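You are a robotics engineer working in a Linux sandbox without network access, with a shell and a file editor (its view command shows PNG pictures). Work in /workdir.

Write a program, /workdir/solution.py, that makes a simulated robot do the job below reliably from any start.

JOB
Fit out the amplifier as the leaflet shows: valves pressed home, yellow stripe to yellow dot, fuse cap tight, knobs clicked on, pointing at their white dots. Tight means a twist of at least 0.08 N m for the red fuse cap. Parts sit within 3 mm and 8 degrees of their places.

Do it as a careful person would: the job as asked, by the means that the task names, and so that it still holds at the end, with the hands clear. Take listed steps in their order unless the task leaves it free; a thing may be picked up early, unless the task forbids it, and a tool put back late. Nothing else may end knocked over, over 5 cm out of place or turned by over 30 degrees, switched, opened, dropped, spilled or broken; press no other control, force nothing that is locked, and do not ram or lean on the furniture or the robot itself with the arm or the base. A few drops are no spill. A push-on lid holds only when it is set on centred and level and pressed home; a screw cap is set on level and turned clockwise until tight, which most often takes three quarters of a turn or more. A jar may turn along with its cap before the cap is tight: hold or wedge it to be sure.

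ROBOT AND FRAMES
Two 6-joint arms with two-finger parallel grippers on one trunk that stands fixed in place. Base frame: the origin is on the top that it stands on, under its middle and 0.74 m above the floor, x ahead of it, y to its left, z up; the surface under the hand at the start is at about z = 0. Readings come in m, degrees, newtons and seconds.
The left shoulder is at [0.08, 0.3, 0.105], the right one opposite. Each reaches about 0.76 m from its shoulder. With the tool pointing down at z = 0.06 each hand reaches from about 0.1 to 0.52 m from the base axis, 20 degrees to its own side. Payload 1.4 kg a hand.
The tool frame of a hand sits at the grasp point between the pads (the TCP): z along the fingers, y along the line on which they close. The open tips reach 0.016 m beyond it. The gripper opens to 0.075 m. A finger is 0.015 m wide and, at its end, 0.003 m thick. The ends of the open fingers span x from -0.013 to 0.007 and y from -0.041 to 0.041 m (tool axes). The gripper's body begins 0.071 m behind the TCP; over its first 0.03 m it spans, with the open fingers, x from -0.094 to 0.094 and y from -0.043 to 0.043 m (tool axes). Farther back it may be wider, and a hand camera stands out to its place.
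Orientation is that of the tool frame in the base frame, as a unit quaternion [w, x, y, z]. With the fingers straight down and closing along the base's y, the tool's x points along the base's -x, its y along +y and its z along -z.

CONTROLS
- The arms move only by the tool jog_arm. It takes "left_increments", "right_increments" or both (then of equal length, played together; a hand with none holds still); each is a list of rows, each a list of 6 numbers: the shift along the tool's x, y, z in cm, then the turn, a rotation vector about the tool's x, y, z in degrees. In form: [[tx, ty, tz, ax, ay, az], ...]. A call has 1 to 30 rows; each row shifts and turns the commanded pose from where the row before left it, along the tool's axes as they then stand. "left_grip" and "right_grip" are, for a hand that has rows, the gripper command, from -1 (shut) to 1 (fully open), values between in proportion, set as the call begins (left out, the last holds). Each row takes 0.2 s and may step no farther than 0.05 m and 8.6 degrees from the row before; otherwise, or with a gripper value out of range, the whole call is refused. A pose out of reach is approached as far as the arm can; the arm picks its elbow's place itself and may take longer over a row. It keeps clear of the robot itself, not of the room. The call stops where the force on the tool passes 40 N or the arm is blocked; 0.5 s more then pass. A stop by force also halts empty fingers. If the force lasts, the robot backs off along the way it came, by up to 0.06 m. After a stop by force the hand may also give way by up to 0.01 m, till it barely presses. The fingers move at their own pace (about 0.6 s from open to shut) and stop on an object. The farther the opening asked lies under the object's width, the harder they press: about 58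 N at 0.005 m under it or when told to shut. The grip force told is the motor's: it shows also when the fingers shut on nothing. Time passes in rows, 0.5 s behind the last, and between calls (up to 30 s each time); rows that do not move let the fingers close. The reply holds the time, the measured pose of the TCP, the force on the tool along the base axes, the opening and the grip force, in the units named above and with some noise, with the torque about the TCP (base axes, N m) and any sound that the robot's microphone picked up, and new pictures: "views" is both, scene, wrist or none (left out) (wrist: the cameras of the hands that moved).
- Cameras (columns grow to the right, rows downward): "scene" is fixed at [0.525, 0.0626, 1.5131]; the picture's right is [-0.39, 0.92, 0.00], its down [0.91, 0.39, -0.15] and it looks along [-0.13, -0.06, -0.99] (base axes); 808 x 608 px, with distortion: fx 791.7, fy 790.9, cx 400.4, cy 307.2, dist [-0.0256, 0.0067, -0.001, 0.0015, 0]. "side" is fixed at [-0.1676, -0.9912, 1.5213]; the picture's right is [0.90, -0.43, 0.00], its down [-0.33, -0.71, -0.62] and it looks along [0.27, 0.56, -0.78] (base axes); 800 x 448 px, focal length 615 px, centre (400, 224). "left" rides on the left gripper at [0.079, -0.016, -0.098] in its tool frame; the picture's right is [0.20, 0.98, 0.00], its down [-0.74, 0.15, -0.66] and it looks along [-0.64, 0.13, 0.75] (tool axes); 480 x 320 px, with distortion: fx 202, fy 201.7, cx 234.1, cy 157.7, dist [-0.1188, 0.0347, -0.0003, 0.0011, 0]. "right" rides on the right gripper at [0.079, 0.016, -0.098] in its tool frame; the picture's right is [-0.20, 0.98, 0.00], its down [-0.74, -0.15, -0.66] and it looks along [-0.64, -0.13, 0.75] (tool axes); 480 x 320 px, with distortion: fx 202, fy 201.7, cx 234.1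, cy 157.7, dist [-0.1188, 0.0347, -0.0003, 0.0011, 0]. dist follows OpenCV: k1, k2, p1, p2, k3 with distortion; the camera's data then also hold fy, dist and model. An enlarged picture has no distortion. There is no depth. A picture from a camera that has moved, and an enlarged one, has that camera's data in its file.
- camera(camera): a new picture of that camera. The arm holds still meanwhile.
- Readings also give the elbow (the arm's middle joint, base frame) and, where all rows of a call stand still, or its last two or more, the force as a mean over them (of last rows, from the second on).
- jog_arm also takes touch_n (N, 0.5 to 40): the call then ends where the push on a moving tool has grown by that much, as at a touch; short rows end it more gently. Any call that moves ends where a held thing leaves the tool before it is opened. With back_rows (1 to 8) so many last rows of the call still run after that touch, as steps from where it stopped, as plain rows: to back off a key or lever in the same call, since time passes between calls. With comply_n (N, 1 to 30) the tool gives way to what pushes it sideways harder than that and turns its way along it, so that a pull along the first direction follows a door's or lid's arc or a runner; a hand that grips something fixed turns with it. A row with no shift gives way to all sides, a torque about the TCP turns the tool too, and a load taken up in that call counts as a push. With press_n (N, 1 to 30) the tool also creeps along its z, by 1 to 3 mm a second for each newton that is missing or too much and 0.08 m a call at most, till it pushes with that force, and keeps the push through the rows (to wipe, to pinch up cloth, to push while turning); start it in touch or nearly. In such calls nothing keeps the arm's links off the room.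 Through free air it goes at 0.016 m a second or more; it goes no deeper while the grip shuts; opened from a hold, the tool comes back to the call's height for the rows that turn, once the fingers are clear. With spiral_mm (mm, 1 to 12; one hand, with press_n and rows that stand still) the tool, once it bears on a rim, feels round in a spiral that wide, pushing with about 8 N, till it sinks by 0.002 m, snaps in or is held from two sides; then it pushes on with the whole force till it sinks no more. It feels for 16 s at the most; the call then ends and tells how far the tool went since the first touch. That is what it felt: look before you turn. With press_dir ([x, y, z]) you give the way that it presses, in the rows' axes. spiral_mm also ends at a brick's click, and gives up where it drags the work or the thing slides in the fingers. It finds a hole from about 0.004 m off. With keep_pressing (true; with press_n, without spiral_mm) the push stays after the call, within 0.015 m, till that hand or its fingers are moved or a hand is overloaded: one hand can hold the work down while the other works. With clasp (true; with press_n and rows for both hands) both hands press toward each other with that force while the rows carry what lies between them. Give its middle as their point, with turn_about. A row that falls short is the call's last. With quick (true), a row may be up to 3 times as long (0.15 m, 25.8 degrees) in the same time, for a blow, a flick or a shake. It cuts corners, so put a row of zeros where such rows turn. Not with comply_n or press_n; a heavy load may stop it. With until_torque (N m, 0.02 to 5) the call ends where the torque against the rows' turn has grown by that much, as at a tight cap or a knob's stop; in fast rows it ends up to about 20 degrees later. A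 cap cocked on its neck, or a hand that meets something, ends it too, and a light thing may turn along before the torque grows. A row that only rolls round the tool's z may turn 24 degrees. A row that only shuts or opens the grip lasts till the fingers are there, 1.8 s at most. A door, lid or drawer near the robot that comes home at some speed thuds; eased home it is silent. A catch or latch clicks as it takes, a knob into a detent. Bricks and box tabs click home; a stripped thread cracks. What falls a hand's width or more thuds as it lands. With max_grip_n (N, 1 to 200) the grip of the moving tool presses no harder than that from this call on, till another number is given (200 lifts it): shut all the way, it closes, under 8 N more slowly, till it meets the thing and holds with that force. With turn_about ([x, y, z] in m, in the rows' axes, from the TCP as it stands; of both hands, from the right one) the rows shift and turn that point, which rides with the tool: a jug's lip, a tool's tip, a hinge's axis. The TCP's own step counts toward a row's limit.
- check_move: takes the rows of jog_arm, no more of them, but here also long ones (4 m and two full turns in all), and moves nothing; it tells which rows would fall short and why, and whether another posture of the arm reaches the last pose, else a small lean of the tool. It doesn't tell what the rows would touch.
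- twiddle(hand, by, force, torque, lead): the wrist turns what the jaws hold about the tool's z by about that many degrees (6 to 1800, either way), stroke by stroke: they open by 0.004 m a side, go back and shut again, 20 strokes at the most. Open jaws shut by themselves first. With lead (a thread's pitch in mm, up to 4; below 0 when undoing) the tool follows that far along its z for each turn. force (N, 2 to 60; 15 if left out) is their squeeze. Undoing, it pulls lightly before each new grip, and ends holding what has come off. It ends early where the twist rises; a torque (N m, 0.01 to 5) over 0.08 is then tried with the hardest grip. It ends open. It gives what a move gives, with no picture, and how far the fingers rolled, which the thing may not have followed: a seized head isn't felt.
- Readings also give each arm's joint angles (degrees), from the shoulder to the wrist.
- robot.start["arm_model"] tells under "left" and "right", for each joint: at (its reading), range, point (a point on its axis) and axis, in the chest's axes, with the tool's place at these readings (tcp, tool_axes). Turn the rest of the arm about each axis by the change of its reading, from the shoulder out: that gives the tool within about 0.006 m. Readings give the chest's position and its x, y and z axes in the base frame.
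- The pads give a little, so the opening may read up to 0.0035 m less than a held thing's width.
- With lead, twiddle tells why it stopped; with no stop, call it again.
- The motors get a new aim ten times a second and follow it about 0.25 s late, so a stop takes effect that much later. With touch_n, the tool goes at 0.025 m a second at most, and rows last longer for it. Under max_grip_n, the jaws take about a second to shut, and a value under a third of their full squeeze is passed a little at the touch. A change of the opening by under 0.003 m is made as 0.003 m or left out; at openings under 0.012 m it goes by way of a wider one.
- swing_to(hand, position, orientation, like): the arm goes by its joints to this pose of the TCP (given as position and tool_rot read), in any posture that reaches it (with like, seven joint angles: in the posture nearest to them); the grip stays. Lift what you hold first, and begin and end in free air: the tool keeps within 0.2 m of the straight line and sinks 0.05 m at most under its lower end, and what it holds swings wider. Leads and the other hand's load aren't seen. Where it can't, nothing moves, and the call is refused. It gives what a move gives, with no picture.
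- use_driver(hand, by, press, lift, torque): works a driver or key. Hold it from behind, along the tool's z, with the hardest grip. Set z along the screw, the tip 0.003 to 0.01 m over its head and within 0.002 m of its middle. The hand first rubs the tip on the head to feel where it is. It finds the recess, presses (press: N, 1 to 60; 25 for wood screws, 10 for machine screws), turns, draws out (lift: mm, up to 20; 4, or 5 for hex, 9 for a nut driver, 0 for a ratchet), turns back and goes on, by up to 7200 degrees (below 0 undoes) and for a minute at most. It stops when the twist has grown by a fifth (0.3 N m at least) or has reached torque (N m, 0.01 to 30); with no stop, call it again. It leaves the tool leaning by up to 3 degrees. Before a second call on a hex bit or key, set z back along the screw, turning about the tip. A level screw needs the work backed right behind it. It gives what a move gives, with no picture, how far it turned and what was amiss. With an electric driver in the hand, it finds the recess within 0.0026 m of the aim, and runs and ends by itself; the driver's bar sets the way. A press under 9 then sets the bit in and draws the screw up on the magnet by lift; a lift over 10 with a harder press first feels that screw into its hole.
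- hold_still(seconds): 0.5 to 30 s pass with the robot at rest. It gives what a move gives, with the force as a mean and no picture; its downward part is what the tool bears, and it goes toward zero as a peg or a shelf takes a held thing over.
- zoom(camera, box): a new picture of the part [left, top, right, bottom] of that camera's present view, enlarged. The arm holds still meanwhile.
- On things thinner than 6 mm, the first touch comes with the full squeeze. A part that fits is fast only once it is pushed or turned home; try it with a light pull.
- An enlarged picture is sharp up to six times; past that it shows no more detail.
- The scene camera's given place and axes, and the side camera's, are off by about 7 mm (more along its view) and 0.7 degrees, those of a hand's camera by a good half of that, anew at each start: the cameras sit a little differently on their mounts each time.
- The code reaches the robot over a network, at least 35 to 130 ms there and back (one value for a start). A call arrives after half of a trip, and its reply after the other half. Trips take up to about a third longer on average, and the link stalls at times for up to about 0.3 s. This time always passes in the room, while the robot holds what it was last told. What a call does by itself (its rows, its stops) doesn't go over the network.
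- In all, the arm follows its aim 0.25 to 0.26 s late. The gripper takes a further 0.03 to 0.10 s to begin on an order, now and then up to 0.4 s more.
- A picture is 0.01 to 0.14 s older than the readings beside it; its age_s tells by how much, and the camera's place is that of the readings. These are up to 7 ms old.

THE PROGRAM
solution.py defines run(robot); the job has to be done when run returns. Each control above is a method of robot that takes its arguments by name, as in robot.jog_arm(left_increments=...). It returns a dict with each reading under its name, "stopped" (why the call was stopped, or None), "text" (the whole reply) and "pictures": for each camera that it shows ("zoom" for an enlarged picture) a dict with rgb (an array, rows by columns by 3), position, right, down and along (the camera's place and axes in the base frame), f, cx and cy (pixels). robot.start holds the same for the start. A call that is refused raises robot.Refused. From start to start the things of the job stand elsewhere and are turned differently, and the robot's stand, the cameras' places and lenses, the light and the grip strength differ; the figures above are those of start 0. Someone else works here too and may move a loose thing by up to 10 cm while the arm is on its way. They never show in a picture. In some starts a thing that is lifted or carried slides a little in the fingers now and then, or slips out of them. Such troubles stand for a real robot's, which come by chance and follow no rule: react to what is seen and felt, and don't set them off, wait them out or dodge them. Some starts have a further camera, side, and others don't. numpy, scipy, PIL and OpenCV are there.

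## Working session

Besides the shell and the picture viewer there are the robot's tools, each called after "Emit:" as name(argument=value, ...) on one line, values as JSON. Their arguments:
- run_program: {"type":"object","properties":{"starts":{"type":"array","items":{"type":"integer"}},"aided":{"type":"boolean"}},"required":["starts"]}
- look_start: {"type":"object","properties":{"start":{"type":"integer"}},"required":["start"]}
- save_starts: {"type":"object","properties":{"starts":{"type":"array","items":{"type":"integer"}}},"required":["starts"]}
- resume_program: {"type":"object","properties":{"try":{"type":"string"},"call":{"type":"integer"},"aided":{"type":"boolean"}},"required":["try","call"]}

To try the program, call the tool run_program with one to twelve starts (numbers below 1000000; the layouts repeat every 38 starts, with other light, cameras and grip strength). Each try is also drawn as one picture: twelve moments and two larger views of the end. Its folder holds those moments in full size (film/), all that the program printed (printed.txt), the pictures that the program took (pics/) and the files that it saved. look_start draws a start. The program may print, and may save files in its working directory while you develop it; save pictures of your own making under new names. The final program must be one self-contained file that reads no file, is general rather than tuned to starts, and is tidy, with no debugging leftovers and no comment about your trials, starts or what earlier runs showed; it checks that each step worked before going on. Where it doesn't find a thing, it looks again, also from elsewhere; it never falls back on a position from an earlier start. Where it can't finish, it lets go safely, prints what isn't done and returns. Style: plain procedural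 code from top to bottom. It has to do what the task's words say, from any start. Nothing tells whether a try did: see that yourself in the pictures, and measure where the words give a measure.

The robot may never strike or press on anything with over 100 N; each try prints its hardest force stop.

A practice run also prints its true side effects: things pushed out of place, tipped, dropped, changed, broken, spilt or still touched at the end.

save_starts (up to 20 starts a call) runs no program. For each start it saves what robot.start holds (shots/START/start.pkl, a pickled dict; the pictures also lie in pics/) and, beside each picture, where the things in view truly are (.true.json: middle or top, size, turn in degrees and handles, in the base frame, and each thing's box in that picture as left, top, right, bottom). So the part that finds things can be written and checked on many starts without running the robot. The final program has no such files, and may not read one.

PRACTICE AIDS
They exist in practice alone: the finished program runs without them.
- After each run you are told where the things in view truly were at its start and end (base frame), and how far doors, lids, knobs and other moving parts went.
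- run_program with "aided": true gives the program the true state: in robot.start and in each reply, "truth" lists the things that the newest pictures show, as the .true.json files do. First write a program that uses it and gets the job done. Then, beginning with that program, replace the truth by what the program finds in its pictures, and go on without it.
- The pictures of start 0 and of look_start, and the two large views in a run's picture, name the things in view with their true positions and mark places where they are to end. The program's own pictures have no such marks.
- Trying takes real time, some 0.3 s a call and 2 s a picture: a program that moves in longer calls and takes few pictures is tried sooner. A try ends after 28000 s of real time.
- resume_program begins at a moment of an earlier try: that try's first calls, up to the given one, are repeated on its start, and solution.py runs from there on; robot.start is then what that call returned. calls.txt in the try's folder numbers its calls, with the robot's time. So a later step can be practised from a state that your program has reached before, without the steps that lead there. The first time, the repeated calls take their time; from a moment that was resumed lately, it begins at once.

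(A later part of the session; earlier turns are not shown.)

```bash
cd /workdir && cat src/e_outline.py src/f_finding.py
```

```text
# ---------------------------------------------------------------- fitting outlines to pictures

# What shows of each round part, in mm.  Sides: height and radius at both ends, and a
# weight; rims: height, radius and a weight.
VALVE_SIDES, VALVE_RIMS = [(1.5, 15.7, 19, 15.75, 2.0), (-10, 4, -2, 4, 0.3)], [(0.3, 15.65, 1.5)]
SIDES = {
    "tall": VALVE_SIDES + [(25, 14.2, 80, 14.3, 0.5)],
    "short": VALVE_SIDES + [(25, 13.4, 48, 13.5, 0.5)],
    "fat": VALVE_SIDES + [(26, 15.4, 53, 21.7, 0.5), (63, 21.6, 80, 15.6, 0.4), (83, 15.5, 92, 15.5, 0.3)],
    "can": [(2, 19.45, 74, 19.45, 0.7)],
    "knob": [(1, 12.1, 16.5, 12.1, 1.0)],
    "cap": [(4, 13, 22, 13, 1.0)],
    "fuse": [(1, 3.05, 6, 3.05, 1.0), (8, 2.9, 24, 2.9, 0.5), (26, 3.05, 31, 3.05, 2.0)],
}
RIMS = {
    "tall": VALVE_RIMS + [(20.1, 15.8, 0.4), (32.3, 12.3, 0.5), (75, 12.3, 0.4)],
    "short": VALVE_RIMS + [(19.4, 15.9, 0.5), (26.3, 11.8, 0.4), (45.1, 11.5, 0.4)],
    "fat": VALVE_RIMS + [(20.3, 15.7, 0.6), (35.3, 13.4, 0.4), (84, 13, 0.4)],
    "can": [(0, 19.4, 0.7), (79, 17.3, 1.0), (79, 6.7, 3.0)],
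    "knob": [(0.3, 12.1, 1.0), (17.4, 11.9, 1.0)],
    "cap": [(0, 12.4, 1.0), (25.6, 12.1, 1.0)],
    "fuse": [(0.4, 2.95, 1.0), (25.5, 3.0, 1.0), (31.6, 2.95, 1.0)],
}
HEIGHT = {"tall": 91 * MM, "short": 58 * MM, "fat": 102 * MM, "can": 79 * MM, "knob": 18 * MM, "cap": 26 * MM,
          "fuse": 32 * MM, "large block": BLOCK_TOP, "small block": BLOCK_TOP}
VALVES = ("tall", "short", "fat")
OPAQUE = {kind: [rod(15.3, 0.6, 19.5), rod(13.8, 1, 21.5), rod(6, 26, HEIGHT[kind] / MM - 8), rod(12.5, HEIGHT[kind] / MM - 11, HEIGHT[kind] / MM - 3)]
          for kind in VALVES}
OPAQUE.update(can=[rod(18.5, 0.5, 75), rod(16.5, 70, 78.5)], knob=[rod(11.4, 0.5, 17.3)], cap=[rod(11.9, 0.5, 25.3)],
              fuse=[rod(2.6, 0.5, 31.4)])
OPAQUE.update({kind: [(centre, half - 0.5 * MM, 0) for centre, half, _ in SOLIDS[kind]] for kind in HOLES})


def middle(item):
    return carry(item.pose, HEIGHT[item.kind] / 2 * UP)


def circle(z, radius, weight, x=0.0, y=0.0):
    angle = np.linspace(0, 2 * np.pi, int(2.5 * radius) + 6, endpoint=False)
    cos, sin, one = np.cos(angle), np.sin(angle), np.ones(len(angle))
    return np.c_[x + radius * cos, y + radius * sin, z * one, -sin, cos, 0 * one, weight * one]


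def block_edges(kind):
    x, y, _ = SOLIDS[kind][0][1] / MM
    rows = [lattice(np.arange(4 - x, x, 5), (-y, y), (0, 18), [1], [0], [0], [0.5]),
            lattice((-x, x), np.arange(4 - y, y, 5), (0, 18), [0], [1], [0], [0.5])]
    rows += [circle(18, 10.25, 1.0, *hole[:2] / MM) for hole in HOLES[kind]]
    return rows + [circle(18, 4, 0.5, *FUSE_HOLE[:2] / MM)] * (kind == "small block")


def round_edges(kind, eye):
    away, bearing = np.hypot(*eye[:2]), np.arctan2(eye[1], eye[0])
    rows = [circle(*rim) for rim in RIMS[kind]]
    for z0, r0, z1, r1, weight in SIDES[kind]:
        slope = (r1 - r0) / (z1 - z0)
        grazing = (r0 - slope * (z0 - eye[2])) / max(away, 1e-6)
        if abs(grazing) < 0.9:
            z = np.linspace(z0, z1, int((z1 - z0) / 2.5) + 2)
            for angle in bearing + np.array([-1, 1]) * np.arccos(grazing):
                out = np.array([np.cos(angle), np.sin(angle), 0])
                points = np.outer(r0 + slope * (z - z0), out) + np.outer(z, UP)
                rows.append(np.c_[points, np.tile(unit(slope * out + UP), (len(z), 1)), np.full(len(z), weight)])
    return rows


def outline(kind, eye):
    """Points on the edges that an eye (in the thing's frame) sees, their tangents and weights."""
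    rows = np.vstack(block_edges(kind) if kind in HOLES else round_edges(kind, eye / MM))
    return rows[:, :3] * MM, rows[:, 3:6], rows[:, 6]


def robot_balls(view):
    """Balls in the world that cover the robot as it stands when a picture is taken."""
    found = []
    for hand, arm in S.arm.items():
        frames = true_frames(hand, view.joints if hand == view.camera else arm.joints)
        groups = [(6, finger_balls(arm.opening)), (6, body_balls(hand)[:-1 if hand == view.camera else None])]
        groups += [(k, np.array(balls) * MM) for k, balls in ARM_BALLS.items() if hand != view.camera]
        found += [np.c_[carry(frames[k], balls[:, :3]), balls[:, 3] * 1.15 + MM] for k, balls in groups]
    return np.vstack(found)


def hidden(view, points, item=None, others=()):
    """Which points a view cannot see for the robot, the item's own body or other things."""
    eye = view.pose[:3, 3]
    rays, far = unit(points - eye), length(points - eye)
    centres = view.robot[:, :3] - eye
    along = rays @ centres.T
    blocked = ((along > 0) & (along < far[:, None]) & ((centres ** 2).sum(1) - along ** 2 < view.robot[:, 3] ** 2)).any(1)
    steps = points[:, None] - rays[:, None] * np.geomspace(1.5 * MM, 0.12, 26)[:, None]
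    if item:
        blocked |= solid_distance(OPAQUE[item.kind], carry(inverse(item.pose), steps)).min(1) < 0
    if others:
        blocked |= gap(steps, np.zeros(1), others) < -MM
    return blocked


def edge_profiles(view, item, reach, others):
    """How strong an edge the picture has across each visible point of an item's outline.

    Returns the points, the directions across, weights, and strengths from 0 to 1 at 49
    offsets within the reach.
    """
    eye = view.pose[:3, 3]
    points, tangents, weights = outline(item.kind, carry(inverse(item.pose), eye))
    points, tangents = carry(item.pose, points), tangents @ item.pose[:3, :3].T
    across = np.cross(tangents, unit(points - eye))
    weights, across = weights * length(across), unit(across)
    shown = ~hidden(view, points, item, others) & (np.abs(project(view, points) + 0.5 - view.size / 2) < view.size / 2 - 3).all(1)
    points, tangents, across, weights = points[shown], tangents[shown], across[shown], weights[shown]
    if not shown.any():
        return points, across, weights, np.zeros((0, 49))
    step, pixel = reach / 24, length(points - eye).mean() / view.f
    fine = int(np.ceil(step / pixel))
    blur = max(1.0 * pixel, 0.7 * step, 0.2 * MM)
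    offsets = np.arange(-28 * fine, 28 * fine + 1) * step / fine
    grid = (points[:, None, None] + tangents[:, None, None] * np.linspace(-0.9, 0.9, 5)[:, None, None] * MM
            + across[:, None, None] * offsets[:, None])
    colours = np.log(sample(view, grid).mean(1) + 25)
    slope = length(ndimage.gaussian_filter1d(colours, blur * fine / step, axis=1, order=1)) * blur * fine / step
    strength = np.nan_to_num(slope[:, 4 * fine:-4 * fine:fine])
    return points, across, weights, strength / (strength + 0.05)


def fit_outline(item, views, frame, doubt, others=()):
    """Move an item till its outline lies on the pictures' edges.

    `doubt` tells how far it may shift along and turn about the axes of `frame`.
    Returns the new pose and how well edges back the outline there, from 0 to 1.
    """
    doubt, state = np.array(doubt, float), np.zeros(6)
    trial = thing(item.kind, item.pose)
    spread = max(doubt[:3].max(), doubt[3:].max() * HEIGHT[item.kind] / 2)
    for stage, reach in enumerate((max(3 * spread, 4 * MM), 3 * MM, 2 * MM, 2 * MM)):
        points, across, weights, strength = map(np.concatenate, zip(*(edge_profiles(view, trial, reach, others) for view in views)))
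        if weights.sum() < 6:
            return item.pose, 0.0
        centre = carry(frame, doubt[:3] * state[:3])
        effect = np.c_[across @ frame[:3, :3], np.cross(points - centre, across) @ frame[:3, :3]] * doubt / (reach / 24)
        if stage < 2:
            state = state + best_step(effect, weights, strength, state)
        else:
            state = state + fine_step(effect, weights, strength, state, reach / 24)
        trial.pose = frame @ from_vector(doubt * state) @ inverse(frame) @ item.pose
    return trial.pose, np.average(strength[:, 19:30].max(1), weights=weights)


def best_step(effect, weights, strength, state):
    """Random search, ever narrower, for the change of state that gathers most edge strength."""
    best = np.zeros(6)
    rows = np.arange(len(effect))
    shape = np.linalg.cholesky(np.linalg.inv(np.eye(6) + (effect.T * weights) @ effect / weights.sum() / 14 ** 2))
    for width in (1.0, 0.6, 0.35, 0.2, 0.1):
        smooth = ndimage.gaussian_filter1d(strength, 2.5 * width, axis=1)
        smooth[:, [0, -1]] = strength.mean(1, keepdims=True)
        steps = best + np.vstack([np.zeros(6), S.random.normal(0, width, (1500, 6)) @ shape.T])
        gathered = smooth[rows, np.clip(np.rint(steps @ effect.T).astype(int) + 24, 0, 48)] @ weights
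        best = steps[(gathered - 0.25 * ((state + steps) ** 2).sum(1)).argmax()]
    return best


def fine_step(effect, weights, strength, state, step):
    """Robust least-squares change of state toward the nearest strong edges."""
    rows = np.arange(len(effect))
    place = np.clip((strength * np.exp(-0.5 * ((np.arange(49) - 24) / 16) ** 2)).argmax(1), 1, 47)
    for _ in range(3):
        a, b, c = (strength[rows, place + k] for k in (-1, 0, 1))
        place = np.clip(place + (c > b) * 1 - (a > b), 1, 47)
    offsets = place - 24 + np.clip((a - c) / np.minimum(2 * (a - 2 * b + c), -1e-6), -1, 1)
    change = np.zeros(6)
    for scale in (0.8 * MM, 0.5 * MM, 0.3 * MM, 0.3 * MM):
        trust = weights * b ** 2 / (1 + ((offsets - effect @ change) * step / scale) ** 2) * (step / (0.5 * MM)) ** 2
        change = np.linalg.solve((effect.T * trust) @ effect + np.eye(6), (effect.T * trust) @ offsets - state)
    return change


# ---------------------------------------------------------------- finding things

# Ranges of log brightness, log red over green and log green over blue, against a view's own grey.
COLOURS = {
    "grey": ((-0.9, 0.25), (-0.09, 0.1), (-0.07, 0.08)),
    "dull": ((-9, 0.1), (-0.25, 0.3), (-0.25, 0.25)),
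    "dark": ((-9, -0.3), (-0.25, 0.3), (-0.25, 0.25)),
    "black": ((-9, -0.8), (-0.25, 0.25), (-0.25, 0.25)),
    "red": ((-9, 9), (0.75, 9), (-0.3, 0.5)),
    "brown": ((-1.8, -0.2), (0.37, 0.85), (0.2, 0.85)),
    "wood": ((-1.3, 0.4), (0.12, 0.5), (0.2, 0.7)),
    "cream": ((-0.2, 9), (0.0, 0.2), (0.05, 0.24)),
    "yellow": ((-1.5, 9), (-0.15, 0.45), (0.65, 9)),
}
# Coloured stretches of each part in mm: from and to which height, radius, and by which radius the colour has ended.
PATCHES = {
    "tall": [("black", 2, 19.5, 15.7, 21), ("glassy", 26, 86, 14, 23)],
    "short": [("red", 2, 19.5, 15.7, 21), ("glassy", 26, 54, 13, 22)],
    "fat": [("brown", 2, 19.5, 15.7, 21), ("glassy", 26, 96, 15, 30)],
    "can": [("dark", 79, 79, 4.5, 12)],
    "knob": [("cream", 3, 16, 12, 18)],
    "cap": [("red", 3, 23, 12.5, 19)],
    "fuse": [],
}
STOCK = {"large block": 1, "small block": 1, "tall": 4, "fat": 1, "short": 2, "can": 2, "fuse": 1, "cap": 1, "knob": 3}
WORK_AREA = lattice(np.arange(0, 0.72, 0.003), np.arange(-0.78, 0.78, 0.003), [0])
LEANS = {"tall": (92, 25), "short": (97, 30), "fat": (98, 83, 25), "can": (0,), "knob": (0,), "cap": (0,)}


def coloured(view, colour):
    """How much each pixel of a view has a colour, from 0 to 1."""
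    if not view.colours:
        logs = np.log(cv2.GaussianBlur(view.rgb, (0, 0), 0.6) + 12)
        table = sample(view, WORK_AREA[::23], logs)
        table = table[np.isfinite(table[:, 0])]
        table = table if len(table) > 30 else logs[::6, ::6].reshape(-1, 3)
        table = table[np.ptp(table, axis=1) <= max(0.4, np.percentile(np.ptp(table, axis=1), 10))]
        grey = np.median(table[table.mean(1) >= np.percentile(table.mean(1), 30)], 0)
        for width in (0.1, 0.06, 0.04):
            off = table - grey
            grey += np.average(off, 0, np.exp(-(np.ptp(off, axis=1) / width) ** 2 - (off.mean(1) / 0.3) ** 2) + 1e-12)
        logs -= grey.astype(np.float32)
        light = logs.mean(2)
        view.colours["tints"] = light, logs[..., 0] - logs[..., 1], logs[..., 1] - logs[..., 2]
        width = max(3 * MM * view.f / view.pose[2, 3] * -view.pose[2, 2], 1.2)
        grain = np.abs(light - cv2.GaussianBlur(light, (0, 0), width))
        view.colours["glassy"] = np.clip(cv2.GaussianBlur(grain, (0, 0), width) / 0.1 - 0.2, 0, 1) * coloured(view, "dull")
    if colour not in view.colours:
        view.colours[colour] = np.prod([np.clip(np.minimum(tint - low, high - tint) / soft + 0.5, 0, 1) for
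                                        tint, (low, high), soft in zip(view.colours["tints"], COLOURS[colour], (0.3, 0.06, 0.05))], 0)
    return view.colours[colour]


def share(view, colour, points):
    """The share of each set of points (..., m, 3) that falls on a colour."""
    return np.nan_to_num(sample(view, points, coloured(view, colour))).mean(-1)


def rings(radius, heights, count=12):
    angles, z = lattice(np.arange(count) * 2 * np.pi / count, heights).T
    return np.c_[radius * np.cos(angles), radius * np.sin(angles), z] * MM


def probes(kind, pose):
    """For each colour of a thing, points in its frame that show it and points round about that do not."""
    if kind in HOLES:
        half = SOLIDS[kind][0][1]
        edge = np.vstack([lattice((-0.8, -0.4, 0, 0.4, 0.8), (-1, 1), [0]), lattice((-1, 1), (-0.8, -0.4, 0, 0.4, 0.8), [0])])
        return [("wood", edge * (half - 5 * MM) + BLOCK_TOP * UP, edge * (half + 8 * MM) + BLOCK_TOP * UP)]
    found = []
    for colour, bottom, top, radius, beyond in PATCHES[kind]:
        level = rings(1, [0]) / MM @ pose[:3, :3]
        outside = level * beyond * MM + np.outer((top + bottom) / 2 + (top - bottom) * 0.3 * level[:, 2], UP) * MM
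        outside = outside[np.abs(level[:, 2]) < 0.8] if kind in VALVES else outside
        found.append((colour, rings(0.7 * radius, np.linspace(bottom + 1, top - 1, 3 + int((top - bottom) / 20)), 6), outside))
    return found


def contrast(view, kind, poses):
    """How well the colours of a thing stand out at each of some poses that lean alike, up to 1."""
    scores = [share(view, colour, carry(poses, inside)) * (1 - 0.8 * share(view, colour, carry(poses, outside)))
              for colour, inside, outside in probes(kind, poses[0])]
    return np.prod(scores, 0) ** (1 / len(scores))


def resting(kind, tilt):
    """The pose of a part that rests at a tilt on the plane z = 0, its middle over the origin."""
    pose = turn(1, tilt) @ shift(-HEIGHT[kind] / 2 * UP)
    profile = np.array([(radius, 0, z) for z0, r0, z1, r1, _ in SIDES[kind] for z, radius in ((z0, r0), (z1, r1))]
                       + [(radius, 0, z) for z, radius, _ in RIMS[kind]]) * MM
    return lifted(pose, -carry(pose, profile)[:, 2].min() if tilt else HEIGHT[kind] / 2)


def ground(points):
    """Height of the table, a block or the chassis under each point."""
    heights = np.zeros(len(points))
    for item in S.things:
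        if item.kind == "chassis" or item.kind in HOLES:
            local = carry(inverse(item.pose), points)
            heights[(np.abs(local[:, :2]) < SOLIDS[item.kind][0][1][:2]).all(1)] = PLATE if item is S.chassis else BLOCK_TOP
    return heights


def guesses(view, kind, places):
    """Poses at which a picture's colours suggest a thing, the best first."""
    found = []
    for tilt in np.array(LEANS.get(kind, [0])) * DEG:
        rest = np.eye(4) if kind in HOLES else resting(kind, tilt)
        colour, inside, _ = probes(kind, rest)[0]
        key = carry(rest, inside.mean(0))
        spots = places + np.outer(0 if kind in HOLES else ground(places), UP)
        spots = spots[share(view, colour, spots[:, None] + key[2] * UP + rings(20 if kind in HOLES else 3, [0], 4)) > 0.6]
        spots = spots[~hidden(view, spots + key[2] * UP, None, S.things + fixed_things())] if len(spots) else spots
        for angle in np.arange(0, 180, 4) if kind in HOLES else np.arange(0, 360, 9) if tilt else [0]:
            if len(spots):
                poses = shift(spots) @ turn(2, angle * DEG) @ shift(-key * [1, 1, 0]) @ rest
                scores = contrast(view, kind, poses)
                found += [(scores[k], poses[k]) for k in np.flatnonzero(scores > 0.3)]
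    found.sort(key=lambda entry: -entry[0])
    poses = np.array([pose for _, pose in found])
    kept = []
    while len(poses) and len(kept) < (2 if kind in HOLES else 8 * STOCK[kind]):
        kept.append(poses[0])
        apart = length(carry(poses, [[0, 0, 0], [0, 0, HEIGHT[kind]]]) - carry(poses[0], [[0, 0, 0], [0, 0, HEIGHT[kind]]]))
        poses = poses[apart.max(1) > (0.06 if kind in HOLES else 0.4 * HEIGHT[kind] + 0.008)]
    return kept


def others_than(item):
    return [other for other in S.things if other is not item and other.kind != "clutter"]


def refit(item, views, spread, height=0.7 * MM):
    """Fit a resting thing to pictures; returns how well its edges and its colours agree with them."""
    axis, tipped = item.pose[:3, 2], lean(item.pose) > 10 * DEG
    frame = shift(middle(item)) @ turn(2, np.arctan2(axis[1], axis[0]))
    turns = spread / HEIGHT[item.kind] * np.array([1.5, 1.5, 2]) if tipped else [0.3 * DEG, 0.3 * DEG, 1e-5]
    doubt = [spread, spread, height, *((1e-5, 1e-5, spread / 0.1) if item.kind in HOLES else turns)]
    item.pose, edges = fit_outline(item, views, frame, doubt, others_than(item))
    return edges, colour_match(item, views)


def colour_match(item, views):
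    """The share of a thing's visible face that has its main colour."""
    if item.kind == "fuse":
        return 1.0
    colour, points, _ = probes(item.kind, item.pose)[0]
    inward = points
    if item.kind not in HOLES:
        _, bottom, top, radius, _ = PATCHES[item.kind][0]
        points, inward = (rings(radius + extra, np.linspace(bottom, top, 5), 24) for extra in (0.5, -0.8))
    values = np.concatenate([sample(view, carry(item.pose, inward), coloured(view, colour))
                             [~hidden(view, carry(item.pose, points), item, others_than(item))] for view in views])
    return np.nansum(values) / (np.isfinite(values).sum() + 2)


def overlap(item, things):
    """How deep a thing reaches into any of these."""
    axis = carry(item.pose, np.outer(np.linspace(0.2, 0.8, 5) * HEIGHT[item.kind], UP))
    return -gap(axis[None], np.array([0.8 * SOLIDS[item.kind][0][2]]), things, -1.0)[0]


def closer(views, item):
    """A view that shows a thing well: one of these, or a new enlarged one, which is added."""
    points = around(corners(item), 8 * MM)
    for view in views[1:]:
        if (np.abs(project(view, points) / view.size - 0.5) < 0.5).all():
            return view
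    if views[0].camera == "scene":
        views.append(look("scene", around(middle(item), 0.12)))
    return views[-1]


def candidates(view, kind):
    """Things that may be in a view, each with how far off it may be."""
    blocks = [item for item in S.things if item.kind in HOLES]
    if kind == "fuse":
        return [thing(kind, item.pose @ shift(FUSE_HOLE - 14 * MM * UP)) for item in blocks if item.kind == "small block"]
    poses = guesses(view, kind, WORK_AREA[np.isfinite(sample(view, WORK_AREA, view.rgb[..., 0]))])
    if kind == "small block":
        poses += [pose @ turn(2, np.pi) for pose in poses]
    if kind in VALVES:
        poses += [item.pose @ shift(hole) for item in blocks for hole in HOLES[item.kind]]
    return [thing(kind, pose) for pose in poses]
```

```bash
cd /workdir && for f in dev/harness.py dev/prims.py dev/cap1.py dev/cal.py tools/lib.py tools/mock.py tools/surv.py tools/t_find.py tools/lay.py tools/t_dims.py tools/dims.py; do echo "#### $f"; cat $f; done
```

```text
#### dev/harness.py


# ======== development harness (not in the final program)
import pickle, time, traceback
np.set_printoptions(precision=2, suppress=True, linewidth=170)
LOG = open('log.txt', 'w')
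def log(*a):
    print('[%d]' % getattr(S, 'calls', 0), *a, file=LOG, flush=True)
class Counted:
    def __init__(self, robot):
        self.robot, self.start, self.Refused = robot, robot.start, robot.Refused
    def __getattr__(self, name):
        def call(**k):
            S.calls += 1
            r = getattr(self.robot, name)(**k)
            if 'truth' in r and r['truth']: S.truth = r['truth']
            return r
        return call
def checkpoint(name):
    pickle.dump({k: v for k, v in vars(S).items() if k != 'robot'}, open(f'ck_{name}.pkl', 'wb'))
    log('checkpoint', name, 't', S.reply['t'])
def restore(robot, path):
    vars(S).update(pickle.load(open('/workdir/' + path, 'rb')))
    S.robot = Counted(robot)
def truth_of(name):
    return [t for t in S.truth if name in t['name']]
def keep(name, o):
    pickle.dump(o, open(name + '.pkl', 'wb'))
def slim(v):
    w = SimpleNamespace(**vars(v)); w.rgb = v.rgb.astype(np.uint8); return w
def restore3(robot):
    restore(robot,'runs/013_start3/ck_cal.pkl')
    for a in S.arm.values():a.errors[2,2]+=.012
    S.scene_pose=lifted(S.scene_pose,.012)
def grip_pose(azimuth, tilt, height, depth=0.0):
    return turn(2, azimuth) @ shift(np.multiply.outer(height, UP)) @ turn(1, np.pi + tilt) @ shift(np.multiply.outer(-depth, UP))
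KNOWN=None
def show(tag,h,goal=None,name=None):
    global KNOWN
    A=S.arm[h];r=S.reply;s=''
    if goal is not None:
        v=to_vector(inverse(goal)@tool(h)@A.hold);s='off %s rot %s'%(np.round(v[:3]*1000,1),np.round(v[3:]/DEG,1))
    extra={k:v for k,v in r.items() if not k.startswith(('left','right','chest')) and k not in('text','t','truth','pictures','stopped','arm_model','stops so far')}
    log(tag,s,'F',r[h+'_force'],'T',r[h+'_torque'],'w %.1f g %.0f'%(r[h+'_grip_width']*1000,r[h+'_grasp_force']),extra or '')
def truth_near(h,name,p):
    look(h)
    t=min(truth_of(name),key=lambda t:length(np.array(t['centre'])-p),default=None)
    log('  truth',t and (t['centre'],t['yaw'],t['tilt'],t['foot_top_z']))
def best_grip(h,poses,tilts,height,depth=0.,hover=.03):
    a,f=lattice(np.arange(0,360,10)*DEG,np.array(tilts)*DEG).T;G=grip_pose(a,f,height+0*a,depth+0*a)
    room=np.min([np.minimum(joints_for(h,lifted(P,z)@G)[1],(75*DEG-abs(joints_for(h,lifted(P,z)@G)[0][:,4]))) for P in poses for z in(0,hover)],0)
    c=np.min([clearance(h,joints_for(h,P@G)[0],finger_balls(.045),S.things) for P in poses],0)
    k=(np.minimum(room,10*DEG)-.05*abs(f)-10*(c<.003)).argmax();log('grip',round(a[k]/DEG),round(f[k]/DEG),'room',round(room[k]/DEG,1),'clear',round(c[k]*1000));return G[k]
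def fetch(h,item,G,opening,force,up=.04):
    A=S.arm[h];T=item.pose@G;set_jaws(h,opening)
    S.things.append(item);travel(h,joints_for(h,T@shift([0,0,-.05]))[0] if joints_for(h,T@shift([0,0,-.05]))[1]>0 else joints_for(h,lifted(T,.03))[0],.01)
    v=look(h,around(carry(item.pose,np.array([[0,0,0],[0,0,HEIGHT[item.kind]]])),.025))
    p,s=fit_outline(item,[v],shift(middle(item)),[.002,.002,.0005,.5*DEG,.5*DEG,1e-4]);log('refit',(p[:3,3]-item.pose[:3,3])*1000,round(s,2));item.pose=p;T=p@G
    glide(h,T@shift([0,0,-.012]));steer(h,T@shift([0,0,-.012]));glide(h,T);steer(h,T)
    set_jaws(h,0,force);send(h,[A.aim]*3);A.held=item;A.hold=inverse(tool(h))@item.pose;show('gripped',h)
    glide(h,lifted(tool(h),up));show('lifted',h)
def in_hand(h,tag='hand'):
    A=S.arm[h];it=A.held;it.pose=tool(h)@A.hold
    v=look(h,around(carry(it.pose,np.array([[0,0,0],[0,0,HEIGHT[it.kind]]])),.022));T=tool_at(h,v.joints);it.pose=T@A.hold
    p,s=fit_outline(it,[v],T,[.0015,.0007,.0015,1*DEG,3*DEG,1*DEG]);new=inverse(T)@p
    log(tag,'base moved',(new[:3,3]-A.hold[:3,3])*1000,'turn',to_vector(new@inverse(A.hold))[3:]/DEG,round(s,2));A.hold=new;it.pose=p
    keep('hand%d'%S.calls,(slim(v),it.kind,p))
#### dev/prims.py
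def held_pose(hand):
    return tool(hand) @ S.arm[hand].hold
def seek(hand, goal, entry, lead, sunk=3*MM, force=4, tries=25):
    arm = S.arm[hand]
    point = carry(arm.hold, lead * UP)
    at = lambda offset, z: shift(np.r_[offset, z]) @ goal @ inverse(arm.hold)
    glide(hand, at([0, 0], entry + 4 * MM)); steer(hand, at([0, 0], entry + 4 * MM), point)
    bias = arm.aim - joints_for(hand, at([0, 0], entry + 4 * MM))[0]
    places = lattice(*[np.arange(-7, 7.1, 0.5) * MM] * 2)
    odds = (1 + (length(places) / (2.5 * MM)) ** 2) ** -2.5
    near = np.exp(-(length(places[:, None] - places) / (1.5 * MM)) ** 4)
    drift, aims = np.zeros(2), []
    for k in range(tries):
        target = places[(near @ odds).argmax()]
        down = bearing(hand, at(target - drift, entry - sunk), point, force) + bias
        over = joints_for(hand, at(target - drift, entry + 4 * MM))[0] + bias
        send(hand, aims + [over, over, down, down], 0.12)
        reached = carry(tool(hand), point) - carry(goal, lead * UP)
        log('  tap', target*1000, reached*1000, S.reply[hand+'_force'])
        if reached[2] < entry - sunk:
            return reached, bias
        drift += 0.4 * (reached[:2] - target)
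        odds *= 1 - 0.8 * np.exp(-(length(places - reached[:2]) / (1.5 * MM)) ** 4)
        aims = [joints_for(hand, at(reached[:2], entry + 5 * MM))[0] + bias]
    return reached, bias
def presses(h,goal,lead,forces,name,twist=0):
    A=S.arm[h];point=carry(A.hold,lead*UP);t=carry(tool(h),point);g=goal.copy();g[:3,3]=t-lead*UP;T=g@inverse(A.hold)
    for F in forces:
        try: send(h,[bearing(h,T,point,F)]*3,.15)
        except Setback as e: log(str(e)[:90])
        show('F=%g'%F,h,goal)
        if F in forces[1::2]:truth_near(h,name,goal[:3,3])
    send(h,[A.joints]*2,.2);ease(h);show('eased',h,goal);in_hand(h);show('eased',h,goal);truth_near(h,name,goal[:3,3])
def let_go(h,w,name,goal):
    A=S.arm[h];set_jaws(h,w);A.held.pose=tool(h)@A.hold;A.held=None;glide(h,lifted(tool(h),.03));truth_near(h,name,goal[:3,3])
#### dev/cap1.py
def held_pose(hand):
    return tool(hand) @ S.arm[hand].hold
def seek(hand, goal, entry, lead, sunk=3*MM, force=4, tries=25):
    arm = S.arm[hand]
    point = carry(arm.hold, lead * UP)
    at = lambda offset, z: shift(np.r_[offset, z]) @ goal @ inverse(arm.hold)
    glide(hand, at([0, 0], entry + 4 * MM)); steer(hand, at([0, 0], entry + 4 * MM), point)
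    bias = arm.aim - joints_for(hand, at([0, 0], entry + 4 * MM))[0]
    places = lattice(*[np.arange(-7, 7.1, 0.5) * MM] * 2)
    odds = (1 + (length(places) / (2.5 * MM)) ** 2) ** -2.5
    near = np.exp(-(length(places[:, None] - places) / (1.5 * MM)) ** 4)
    drift, aims = np.zeros(2), []
    for k in range(tries):
        target = places[(near @ odds).argmax()]
        down = bearing(hand, at(target - drift, entry - sunk), point, force) + bias
        over = joints_for(hand, at(target - drift, entry + 4 * MM))[0] + bias
        send(hand, aims + [over, over, down, down], 0.12)
        reached = carry(tool(hand), point) - carry(goal, lead * UP)
        log('  tap', target*1000, reached*1000, S.reply[hand+'_force'])
        if reached[2] < entry - sunk:
            return reached, bias
        drift += 0.4 * (reached[:2] - target)
        odds *= 1 - 0.8 * np.exp(-(length(places - reached[:2]) / (1.5 * MM)) ** 4)
        aims = [joints_for(hand, at(reached[:2], entry + 5 * MM))[0] + bias]
    return reached, bias
def presses(h,goal,lead,forces,name,twist=0):
    A=S.arm[h];point=carry(A.hold,lead*UP);t=carry(tool(h),point);g=goal.copy();g[:3,3]=t-lead*UP;T=g@inverse(A.hold)
    for F in forces:
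        try: send(h,[bearing(h,T,point,F)]*3,.15)
        except Setback as e: log(str(e)[:90])
        show('F=%g'%F,h,goal)
        if F in forces[1::2]:truth_near(h,name,goal[:3,3])
    send(h,[A.joints]*2,.2);ease(h);show('eased',h,goal);in_hand(h);show('eased',h,goal);truth_near(h,name,goal[:3,3])
def let_go(h,w,name,goal):
    A=S.arm[h];set_jaws(h,w);A.held.pose=tool(h)@A.hold;A.held=None;glide(h,lifted(tool(h),.03));truth_near(h,name,goal[:3,3])
def run(robot):
    restore(robot,'runs/020_start3/ck_capon.pkl');h='right';A=S.arm[h];C=S.chassis.pose;S.calls=495
    goal=C@shift(HOLDER-[0,0,.007]);P=tool(h)@A.hold
    base=shift(P[:3,3]);G=inverse(base)@tool(h);point=A.hold[:3,3]
    take_in(robot.start);set_jaws(h,.036);ease(h);base[2,3]=.0635;tight=0
    for stroke in range(12):
        set_jaws(h,.034);send(h,[joints_for(h,base@turn(2,a*DEG)@G)[0] for a in(-10,10,30,50,70,70)],.7);steer(h,base@turn(2,70*DEG)@G)
        set_jaws(h,0,(8,15,30,200,200)[tight]);send(h,[A.aim]*2);row=[];top=0
        for a in (60,50,40,30,20,10,0,-10):
            T=base@turn(2,a*DEG)@G
            try: send(h,[bearing(h,T,point,2)]*2,.5)
            except Setback as e: log(str(e)[:90])
            got=wrap(heading(tool(h))-heading(T))/DEG
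            top=max(top,got);row.append('%.2f/%.1f%s'%(S.reply[h+'_torque'][2],got,S.reply.get('heard','')))
        log(stroke,' '.join(row),'z %.1f'%((tool(h)@A.hold)[2,3]*1000),S.reply[h+'_grasp_force']);truth_near(h,'cap',goal[:3,3])
        if tight or top>1.6:tight+=1
        if tight==5:break
    set_jaws(h,.04);glide(h,lifted(tool(h),.04));truth_near(h,'cap',goal[:3,3])
#### dev/cal.py
def run(robot):
    S.calls=0;set_up(Counted(robot));S.truth=robot.start['truth'];S.views=26
    T=truth_of('chassis')[0]
    for h in SIDE: rise(h)
    v=look('scene')
    S.chassis=thing('chassis',shift([*T['centre'][:2],0])@turn(2,T['yaw']*DEG))
    S.things=[S.chassis,thing('leaflet',find_leaflet(v))]
    S.scene_pose=locate_camera(look('scene',corners(S.chassis)),S.chassis.pose,(.01,.7*DEG))[0]
    log('scene',to_vector(inverse(v.pose)@S.scene_pose)*np.repeat([1000,1/DEG],3))
    for h in SIDE:
        t=time.process_time();m=calibrate(h);log(h,len(m),m.round(1),time.process_time()-t);log(S.arm[h].errors*np.array([[1/DEG]*6,[1/DEG]*6,np.repeat([1000,1/DEG],3),np.repeat([1000,1/DEG],3)]))
        travel(h,parked(h))
    checkpoint('cal')
#### tools/lib.py
# offline access to the program's modules
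import glob,pickle,sys,os,time
for f in sorted(glob.glob('/workdir/src/[a-y]_*.py')): exec(compile(open(f).read(),f,'exec'))
np.set_printoptions(precision=2,suppress=True,linewidth=170)
def fake(start): set_up(SimpleNamespace(start=start))
def drawn(view,items,others=(),size=None,crop=None):
    im=view.rgb.astype(np.uint8);K=2;im=cv2.resize(im,None,fx=K,fy=K,interpolation=cv2.INTER_CUBIC)
    for it in items:
        P=edge_profiles(view,it,2*MM,others)[0]
        for u in (project(view,P) if len(P) else []): cv2.circle(im,tuple(np.rint((u+.5)*K-.5).astype(int)),1,(0,255,0),-1)
    if crop is not None:
        u=project(view,middle(items[0]));w=int(crop*view.f/length(middle(items[0])-view.pose[:3,3])*K);im=cv2.getRectSubPix(im,(w,w),tuple(map(float,u*K)))
    return im if size is None else cv2.resize(im,size,interpolation=cv2.INTER_AREA)
def sheet(ims,cols,name='view/a.png'):
    ims=list(ims)+[ims[0]*0]*(-len(ims)%cols);cv2.imwrite('/workdir/'+name,np.vstack([np.hstack(ims[k:k+cols]) for k in range(0,len(ims),cols)])[...,::-1])
#### tools/mock.py
# kinematic stand-in for the robot: follows rows exactly, returns a stored picture
class Mock:
    class Refused(Exception): pass
    def __init__(self,start):
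        self.start=start;self.T={h:read_pose(start,h) for h in SIDE};self.w={h:.075 for h in SIDE};self.t=0;self.n=0
    def reply(self):
        r={'stopped':None,'t':self.t,'text':''};self.n+=1
        for h,T in self.T.items():
            r.update({h+'_position':T[:3,3].tolist(),h+'_tool_rot':Rotation.from_matrix(T[:3,:3]).as_quat(scalar_first=True).tolist(),h+'_grip_width':self.w[h],h+'_force':[0,0,0],h+'_torque':[0,0,0],h+'_grasp_force':0})
        return r
    def jog_arm(self,**k):
        for h in SIDE:
            rows=k.get(h+'_increments',[]);assert len(rows)<=30
            for r in rows:
                r=np.array(r);assert length(r[:3])<=5 and length(r[3:])<=8.6,r
                self.T[h]=self.T[h]@from_vector(r*np.repeat([.01,DEG],3));self.t+=.2
            if h+'_grip' in k:self.w[h]=(k[h+'_grip']+1)*.0375
        self.t+=.6;return self.reply()
    def swing_to(self,**k):return self.reply()
    def zoom(self,camera,box):
        assert 0<=box[0]<box[2]<=808 and 0<=box[1]<box[3]<=608,box
        P=S.scene_pose if camera=='scene' else self.T[camera]@S.arm[camera].mount
        return {'pictures':{'zoom':dict(rgb=np.random.randint(0,255,(320,480,3),np.uint8),f=300,cx=240,cy=160,position=P[:3,3],right=P[:3,0],down=P[:3,1],along=P[:3,2])}}
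#### tools/surv.py
# load an old survey: scene camera located against the true chassis
def survey_data(i):
    D=pickle.load(open(f'/workdir/data/survey{i}.pkl','rb'));fake(D['start']);take_in(D['reply'])
    T=list({(t['name'],tuple(t['centre'])):t for t in D['start']['truth']+D['reply']['truth']}.values())
    c=[t for t in T if 'chassis' in t['name']][0];S.chassis=thing('chassis',shift([*c['centre'][:2],0])@turn(2,c['yaw']*DEG))
    z=[as_view('scene',r['pictures']['zoom']) for r in D['scene']]
    w=min(z[1:],key=lambda w:length(project(w,S.chassis.pose[:3,3])-[404,304]))
    L=locate_camera(w,S.chassis.pose,(.01,.7*DEG)) or locate_camera(z[0],S.chassis.pose,(.01,.7*DEG))
    if L: S.scene_pose=L[0]
    for v in z:v.pose=S.scene_pose
    S.things=[S.chassis,thing('leaflet',find_leaflet(z[0]))]
    return T,z,L is not None
#### tools/t_find.py
exec(open('/workdir/tools/lib.py').read());exec(open('/workdir/tools/surv.py').read())
NAME={'tall':'tall v','fat':'fat v','short':'short v','can':'screen','knob':'knob','cap':'fuse cap','large block':'large','small block':'small','fuse':'cartr'}
def closer(views,item): return max(views[1:],key=lambda v:-np.abs(project(v,middle(item))/v.size-.5).max())
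ims=[]
for i in map(int,sys.argv[1:]):
    T,z,ok=survey_data(i);v=z[0];out=[];t0=time.time()
    for kind in STOCK:
        if os.environ.get('K') and kind!=os.environ['K'] and 'block' not in kind:continue
        R=[];tr=[t for t in T if NAME[kind] in t['name']]
        for it in candidates(v,kind):
            if overlap(it,S.things)>.008 and kind!='fuse':continue
            e,c=refit(it,[closer(z,it)],3*MM)
            m=carry(it.pose,[0,0,(HEIGHT[kind]-.013*(kind in VALVES))/2]);d=min([length(m-t['centre']) for t in tr],default=1)
            R.append((e,c,d,it))
        R.sort(key=lambda r:-r[0]*min(r[1]+.3,1));s='';took=[]
        for e,c,d,it in R:
            if took and overlap(it,took)>.003:continue
            took.append(it);s+=' %d/%d%s'%(e*100,c*100,'*%d'%(d*1000) if d<.012 else '')
            if kind==os.environ.get('K'):im=drawn(closer(z,it),[it],(),(250,250),.15);cv2.putText(im,'%d %d/%d %d'%(i,e*100,c*100,d*1000),(3,15),0,.5,(255,255,0),2);ims.append(im)
            if len(took)>STOCK[kind]:break
        if 'block' in kind:S.things.append(took[0])
        else: out.append(f'{kind[:5]}:{s}')
    print(i,'%.0fs'%(time.time()-t0),' | '.join(out))
if ims:sheet(ims,8)
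#### tools/lay.py
import json,glob,pickle,sys
import numpy as np, cv2
def things(i):
    th={}
    for f in glob.glob(f'/workdir/shots/{i}/pics/*.true.json'):
        for t in json.load(open(f))['things']:
            th[(t['name'],tuple(t['centre']))]=t
    return list(th.values())
if __name__=='__main__':
  tiles=[]
  for i in range(38):
    S=330
    im=np.full((300,480,3),255,np.uint8)
    P=lambda x,y:(int(240-y*S),int(260-x*S))
    for sy in(.3,-.3):
        cv2.circle(im,P(.06,sy),10,(0,0,0),-1);cv2.circle(im,P(.06,sy),int(.5*S),(200,200,200),1)
    cv2.circle(im,P(0,0),8,(0,0,0),1)
    n=0
    for t in things(i):
        c=t['centre'];a=np.radians(t['yaw']);s=t['size'];nm=t['name']
        u=np.array([np.cos(a),np.sin(a)]);v=np.array([-u[1],u[0]])
        if 'chassis' in nm or 'block' in nm:
            pts=[np.array(c[:2])+u*s[0]/2*p+v*s[1]/2*q for p,q in((1,1),(1,-1),(-1,-1),(-1,1))]
            cv2.polylines(im,[np.array([P(*p) for p in pts])],True,(0,120,0) if 'chas' in nm else (0,120,200),1)
            if 'chas' in nm:
                cv2.line(im,P(*pts[0]),P(*pts[3]),(0,0,0),5)
        else:
            n+=1
            col={'tall':(0,0,0),'fat ':(0,100,180),'shor':(0,0,255),'scre':(150,150,150),'crea':(0,200,200),'red ':(255,0,255),'cart':(255,0,0)}.get(nm[:4],(0,255,0))
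            if t['tilt']>30:
                cv2.line(im,P(*(np.array(c[:2])+v*s[2]/2)),P(*(np.array(c[:2])-v*s[2]/2)),col,4)
            else: cv2.circle(im,P(*c[:2]),max(2,int(s[0]/2*S)),col,-1)
    cv2.putText(im,f'{i} n={n}',(5,20),0,.6,(0,0,0),2);cv2.rectangle(im,(0,0),(479,299),(0,0,0),1)
    tiles.append(im)
  tiles+=[tiles[0]*0]*2
  for k in(0,20):
    cv2.imwrite(f'view/lay{k}.png',np.vstack([np.hstack(tiles[k+r*4:k+r*4+4]) for r in range(5)]))
#### tools/t_dims.py
exec(open('/workdir/tools/lib.py').read())
vars(S).update(pickle.load(open('runs/013_start3/ck_cal.pkl','rb')))
V=pickle.load(open('data/close3.pkl','rb'))
for a in S.arm.values():a.errors[2,2]+=.012
for n,v in V:v.pose=lifted(v.pose,.012);v.rgb=v.rgb.astype(np.float32);v.size=np.array([480,320]);v.robot=robot_balls(v)
ctr={'tall':[.347,.204,.018],'short':[.278,.207,.018],'can':[.351,-.24,0],'cap':[.357,-.323,0],'knob':[.229,-.236,0],'fuse':[.421,-.327,.004],'fat':[.588,.23,.023],'lying':[.349,.367,.015]}
exec(open('tools/dims.py').read());PR={}
for n,c in ctr.items():
    vs=[v for name,v in V if name==n];kind='tall' if n=='lying' else n;t=time.time()
    if n in('fat','lying'):
        best=None
        for a in np.arange(0,360,30)*DEG:
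            it=thing(kind,shift(c)@turn(2,a)@turn(1,(82 if n=='fat' else 91)*DEG)@shift([0,0,-(HEIGHT[kind]-.013)/2]))
            p,s=fit_outline(it,vs,shift(c),[.002,.002,.002,2*DEG,2*DEG,8*DEG])
            if best is None or s>best[1]:best=p,s
        it.pose=best[0]
    else: it=thing(kind,shift(c))
    it.pose,s=fit_outline(it,vs,shift(middle(it)),[.002]*3+[3*DEG]*3)
    print(n,it.pose[:3,3]*1000,it.pose[:3,2],round(lean(it.pose)/DEG,1),round(s,2),'%.2fs'%(time.time()-t))
    PR.setdefault(kind,[]).extend((v,lateral_fit(it,v)) for v in vs)

for k,p in PR.items():
    H=HEIGHT[k]/MM
    residuals(k,p,*(([(H-10,13.3,H-5,12.5,1)],[(20,15.9,1),(22,14.5,1),(H-11,13.5,1),(H-2,9,1)]) if k in VALVES else ()))
#### tools/dims.py
def peaks(strength):
    rows=np.arange(len(strength));pl=np.clip((strength*np.exp(-.5*((np.arange(49)-24)/16)**2)).argmax(1),1,47)
    for _ in range(4):
        a,b,c=(strength[rows,pl+k] for k in(-1,0,1));pl=np.clip(pl+(c>b)*1-(a>b),1,47)
    return (pl-24+np.clip((a-c)/np.minimum(2*(a-2*b+c),-1e-6),-1,1))*2/24,b
def residuals(kind,pairs,extra_sides=(),extra_rims=()):
    s0,r0=SIDES[kind],RIMS[kind]
    for f in list(s0)+list(extra_sides)+list(r0)+list(extra_rims):
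        SIDES[kind],RIMS[kind]=([f],[]) if len(f)==5 else ([],[f]);A=[];B=[];W=[]
        for v,it in pairs:
            try:P,N,w,st=edge_profiles(v,it,2*MM,())
            except ValueError:continue
            if not len(P):continue
            o,b=peaks(st);L=carry(inverse(it.pose),P)/MM;n=N@it.pose[:3,:3];rad=(unit(L[:,:2])*n[:,:2]).sum(1)
            A.append(np.c_[rad*(f[2]-L[:,2]),rad*(L[:,2]-f[0])]/(f[2]-f[0]) if len(f)==5 else np.c_[n[:,2],rad]);B.append(o);W.append(b)
        if not A:continue
        A,B,W=map(np.concatenate,(A,B,W));r=least_squares(lambda x:(A@x-B)*W,[0,0],loss='cauchy',f_scale=.15)
        new=(f[0],f[1]+r.x[0],f[2],f[3]+r.x[1]) if len(f)==5 else (f[0]+r.x[0],f[1]+r.x[1])
        print('  ',kind,f[:-1],'->',np.array(new),'n',len(B),'mad %.2f str %.2f'%(np.median(abs(A@r.x-B)),W.mean()))
    SIDES[kind],RIMS[kind]=s0,r0
def lateral_fit(it,v):
    F=shift(middle(it));F[:3,:3]=v.pose[:3,:3];d=unit(middle(it)-v.pose[:3,3]);x=unit(np.cross(v.pose[:3,1],d));F[:3,:3]=np.c_[x,np.cross(d,x),d]
    return thing(it.kind,fit_outline(it,[v],F,[.001,.001,1e-5,.2*DEG,.2*DEG,.2*DEG])[0])
```

```bash
cd /workdir && export OMP_NUM_THREADS=1 OPENBLAS_NUM_THREADS=1 && time K=tall python3 tools/t_find.py 0 1 2 3 4 5 6 7; nproc; free -g
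```

```text
0 11s tall: 83/91*0 70/72 64/71 74/48*1 56/83
1 7s tall: 86/81*4 84/74*3 55/61 50/96 63/48
2 7s tall: 84/83 83/90*0 82/80*0 71/89 69/53
3 7s tall: 85/76*2 82/85*2 80/80*2 60/77 60/94
4 9s tall: 86/69*3 83/91*4 57/96 58/60 53/49
5 8s tall: 84/88*0 72/74*1 80/58*1 70/81 58/84
6 7s tall: 90/82 82/89*1 80/92*1 79/93 82/62*2
7 4s tall: 81/86*3 72/93 72/88*3 70/68 69/62
1
               total        used        free      shared  buff/cache   available
Mem:               3           0           3           0           0           3
Swap:              0           0           0
real	1m3.357s
user	1m1.701s
sys	0m2.187s
```

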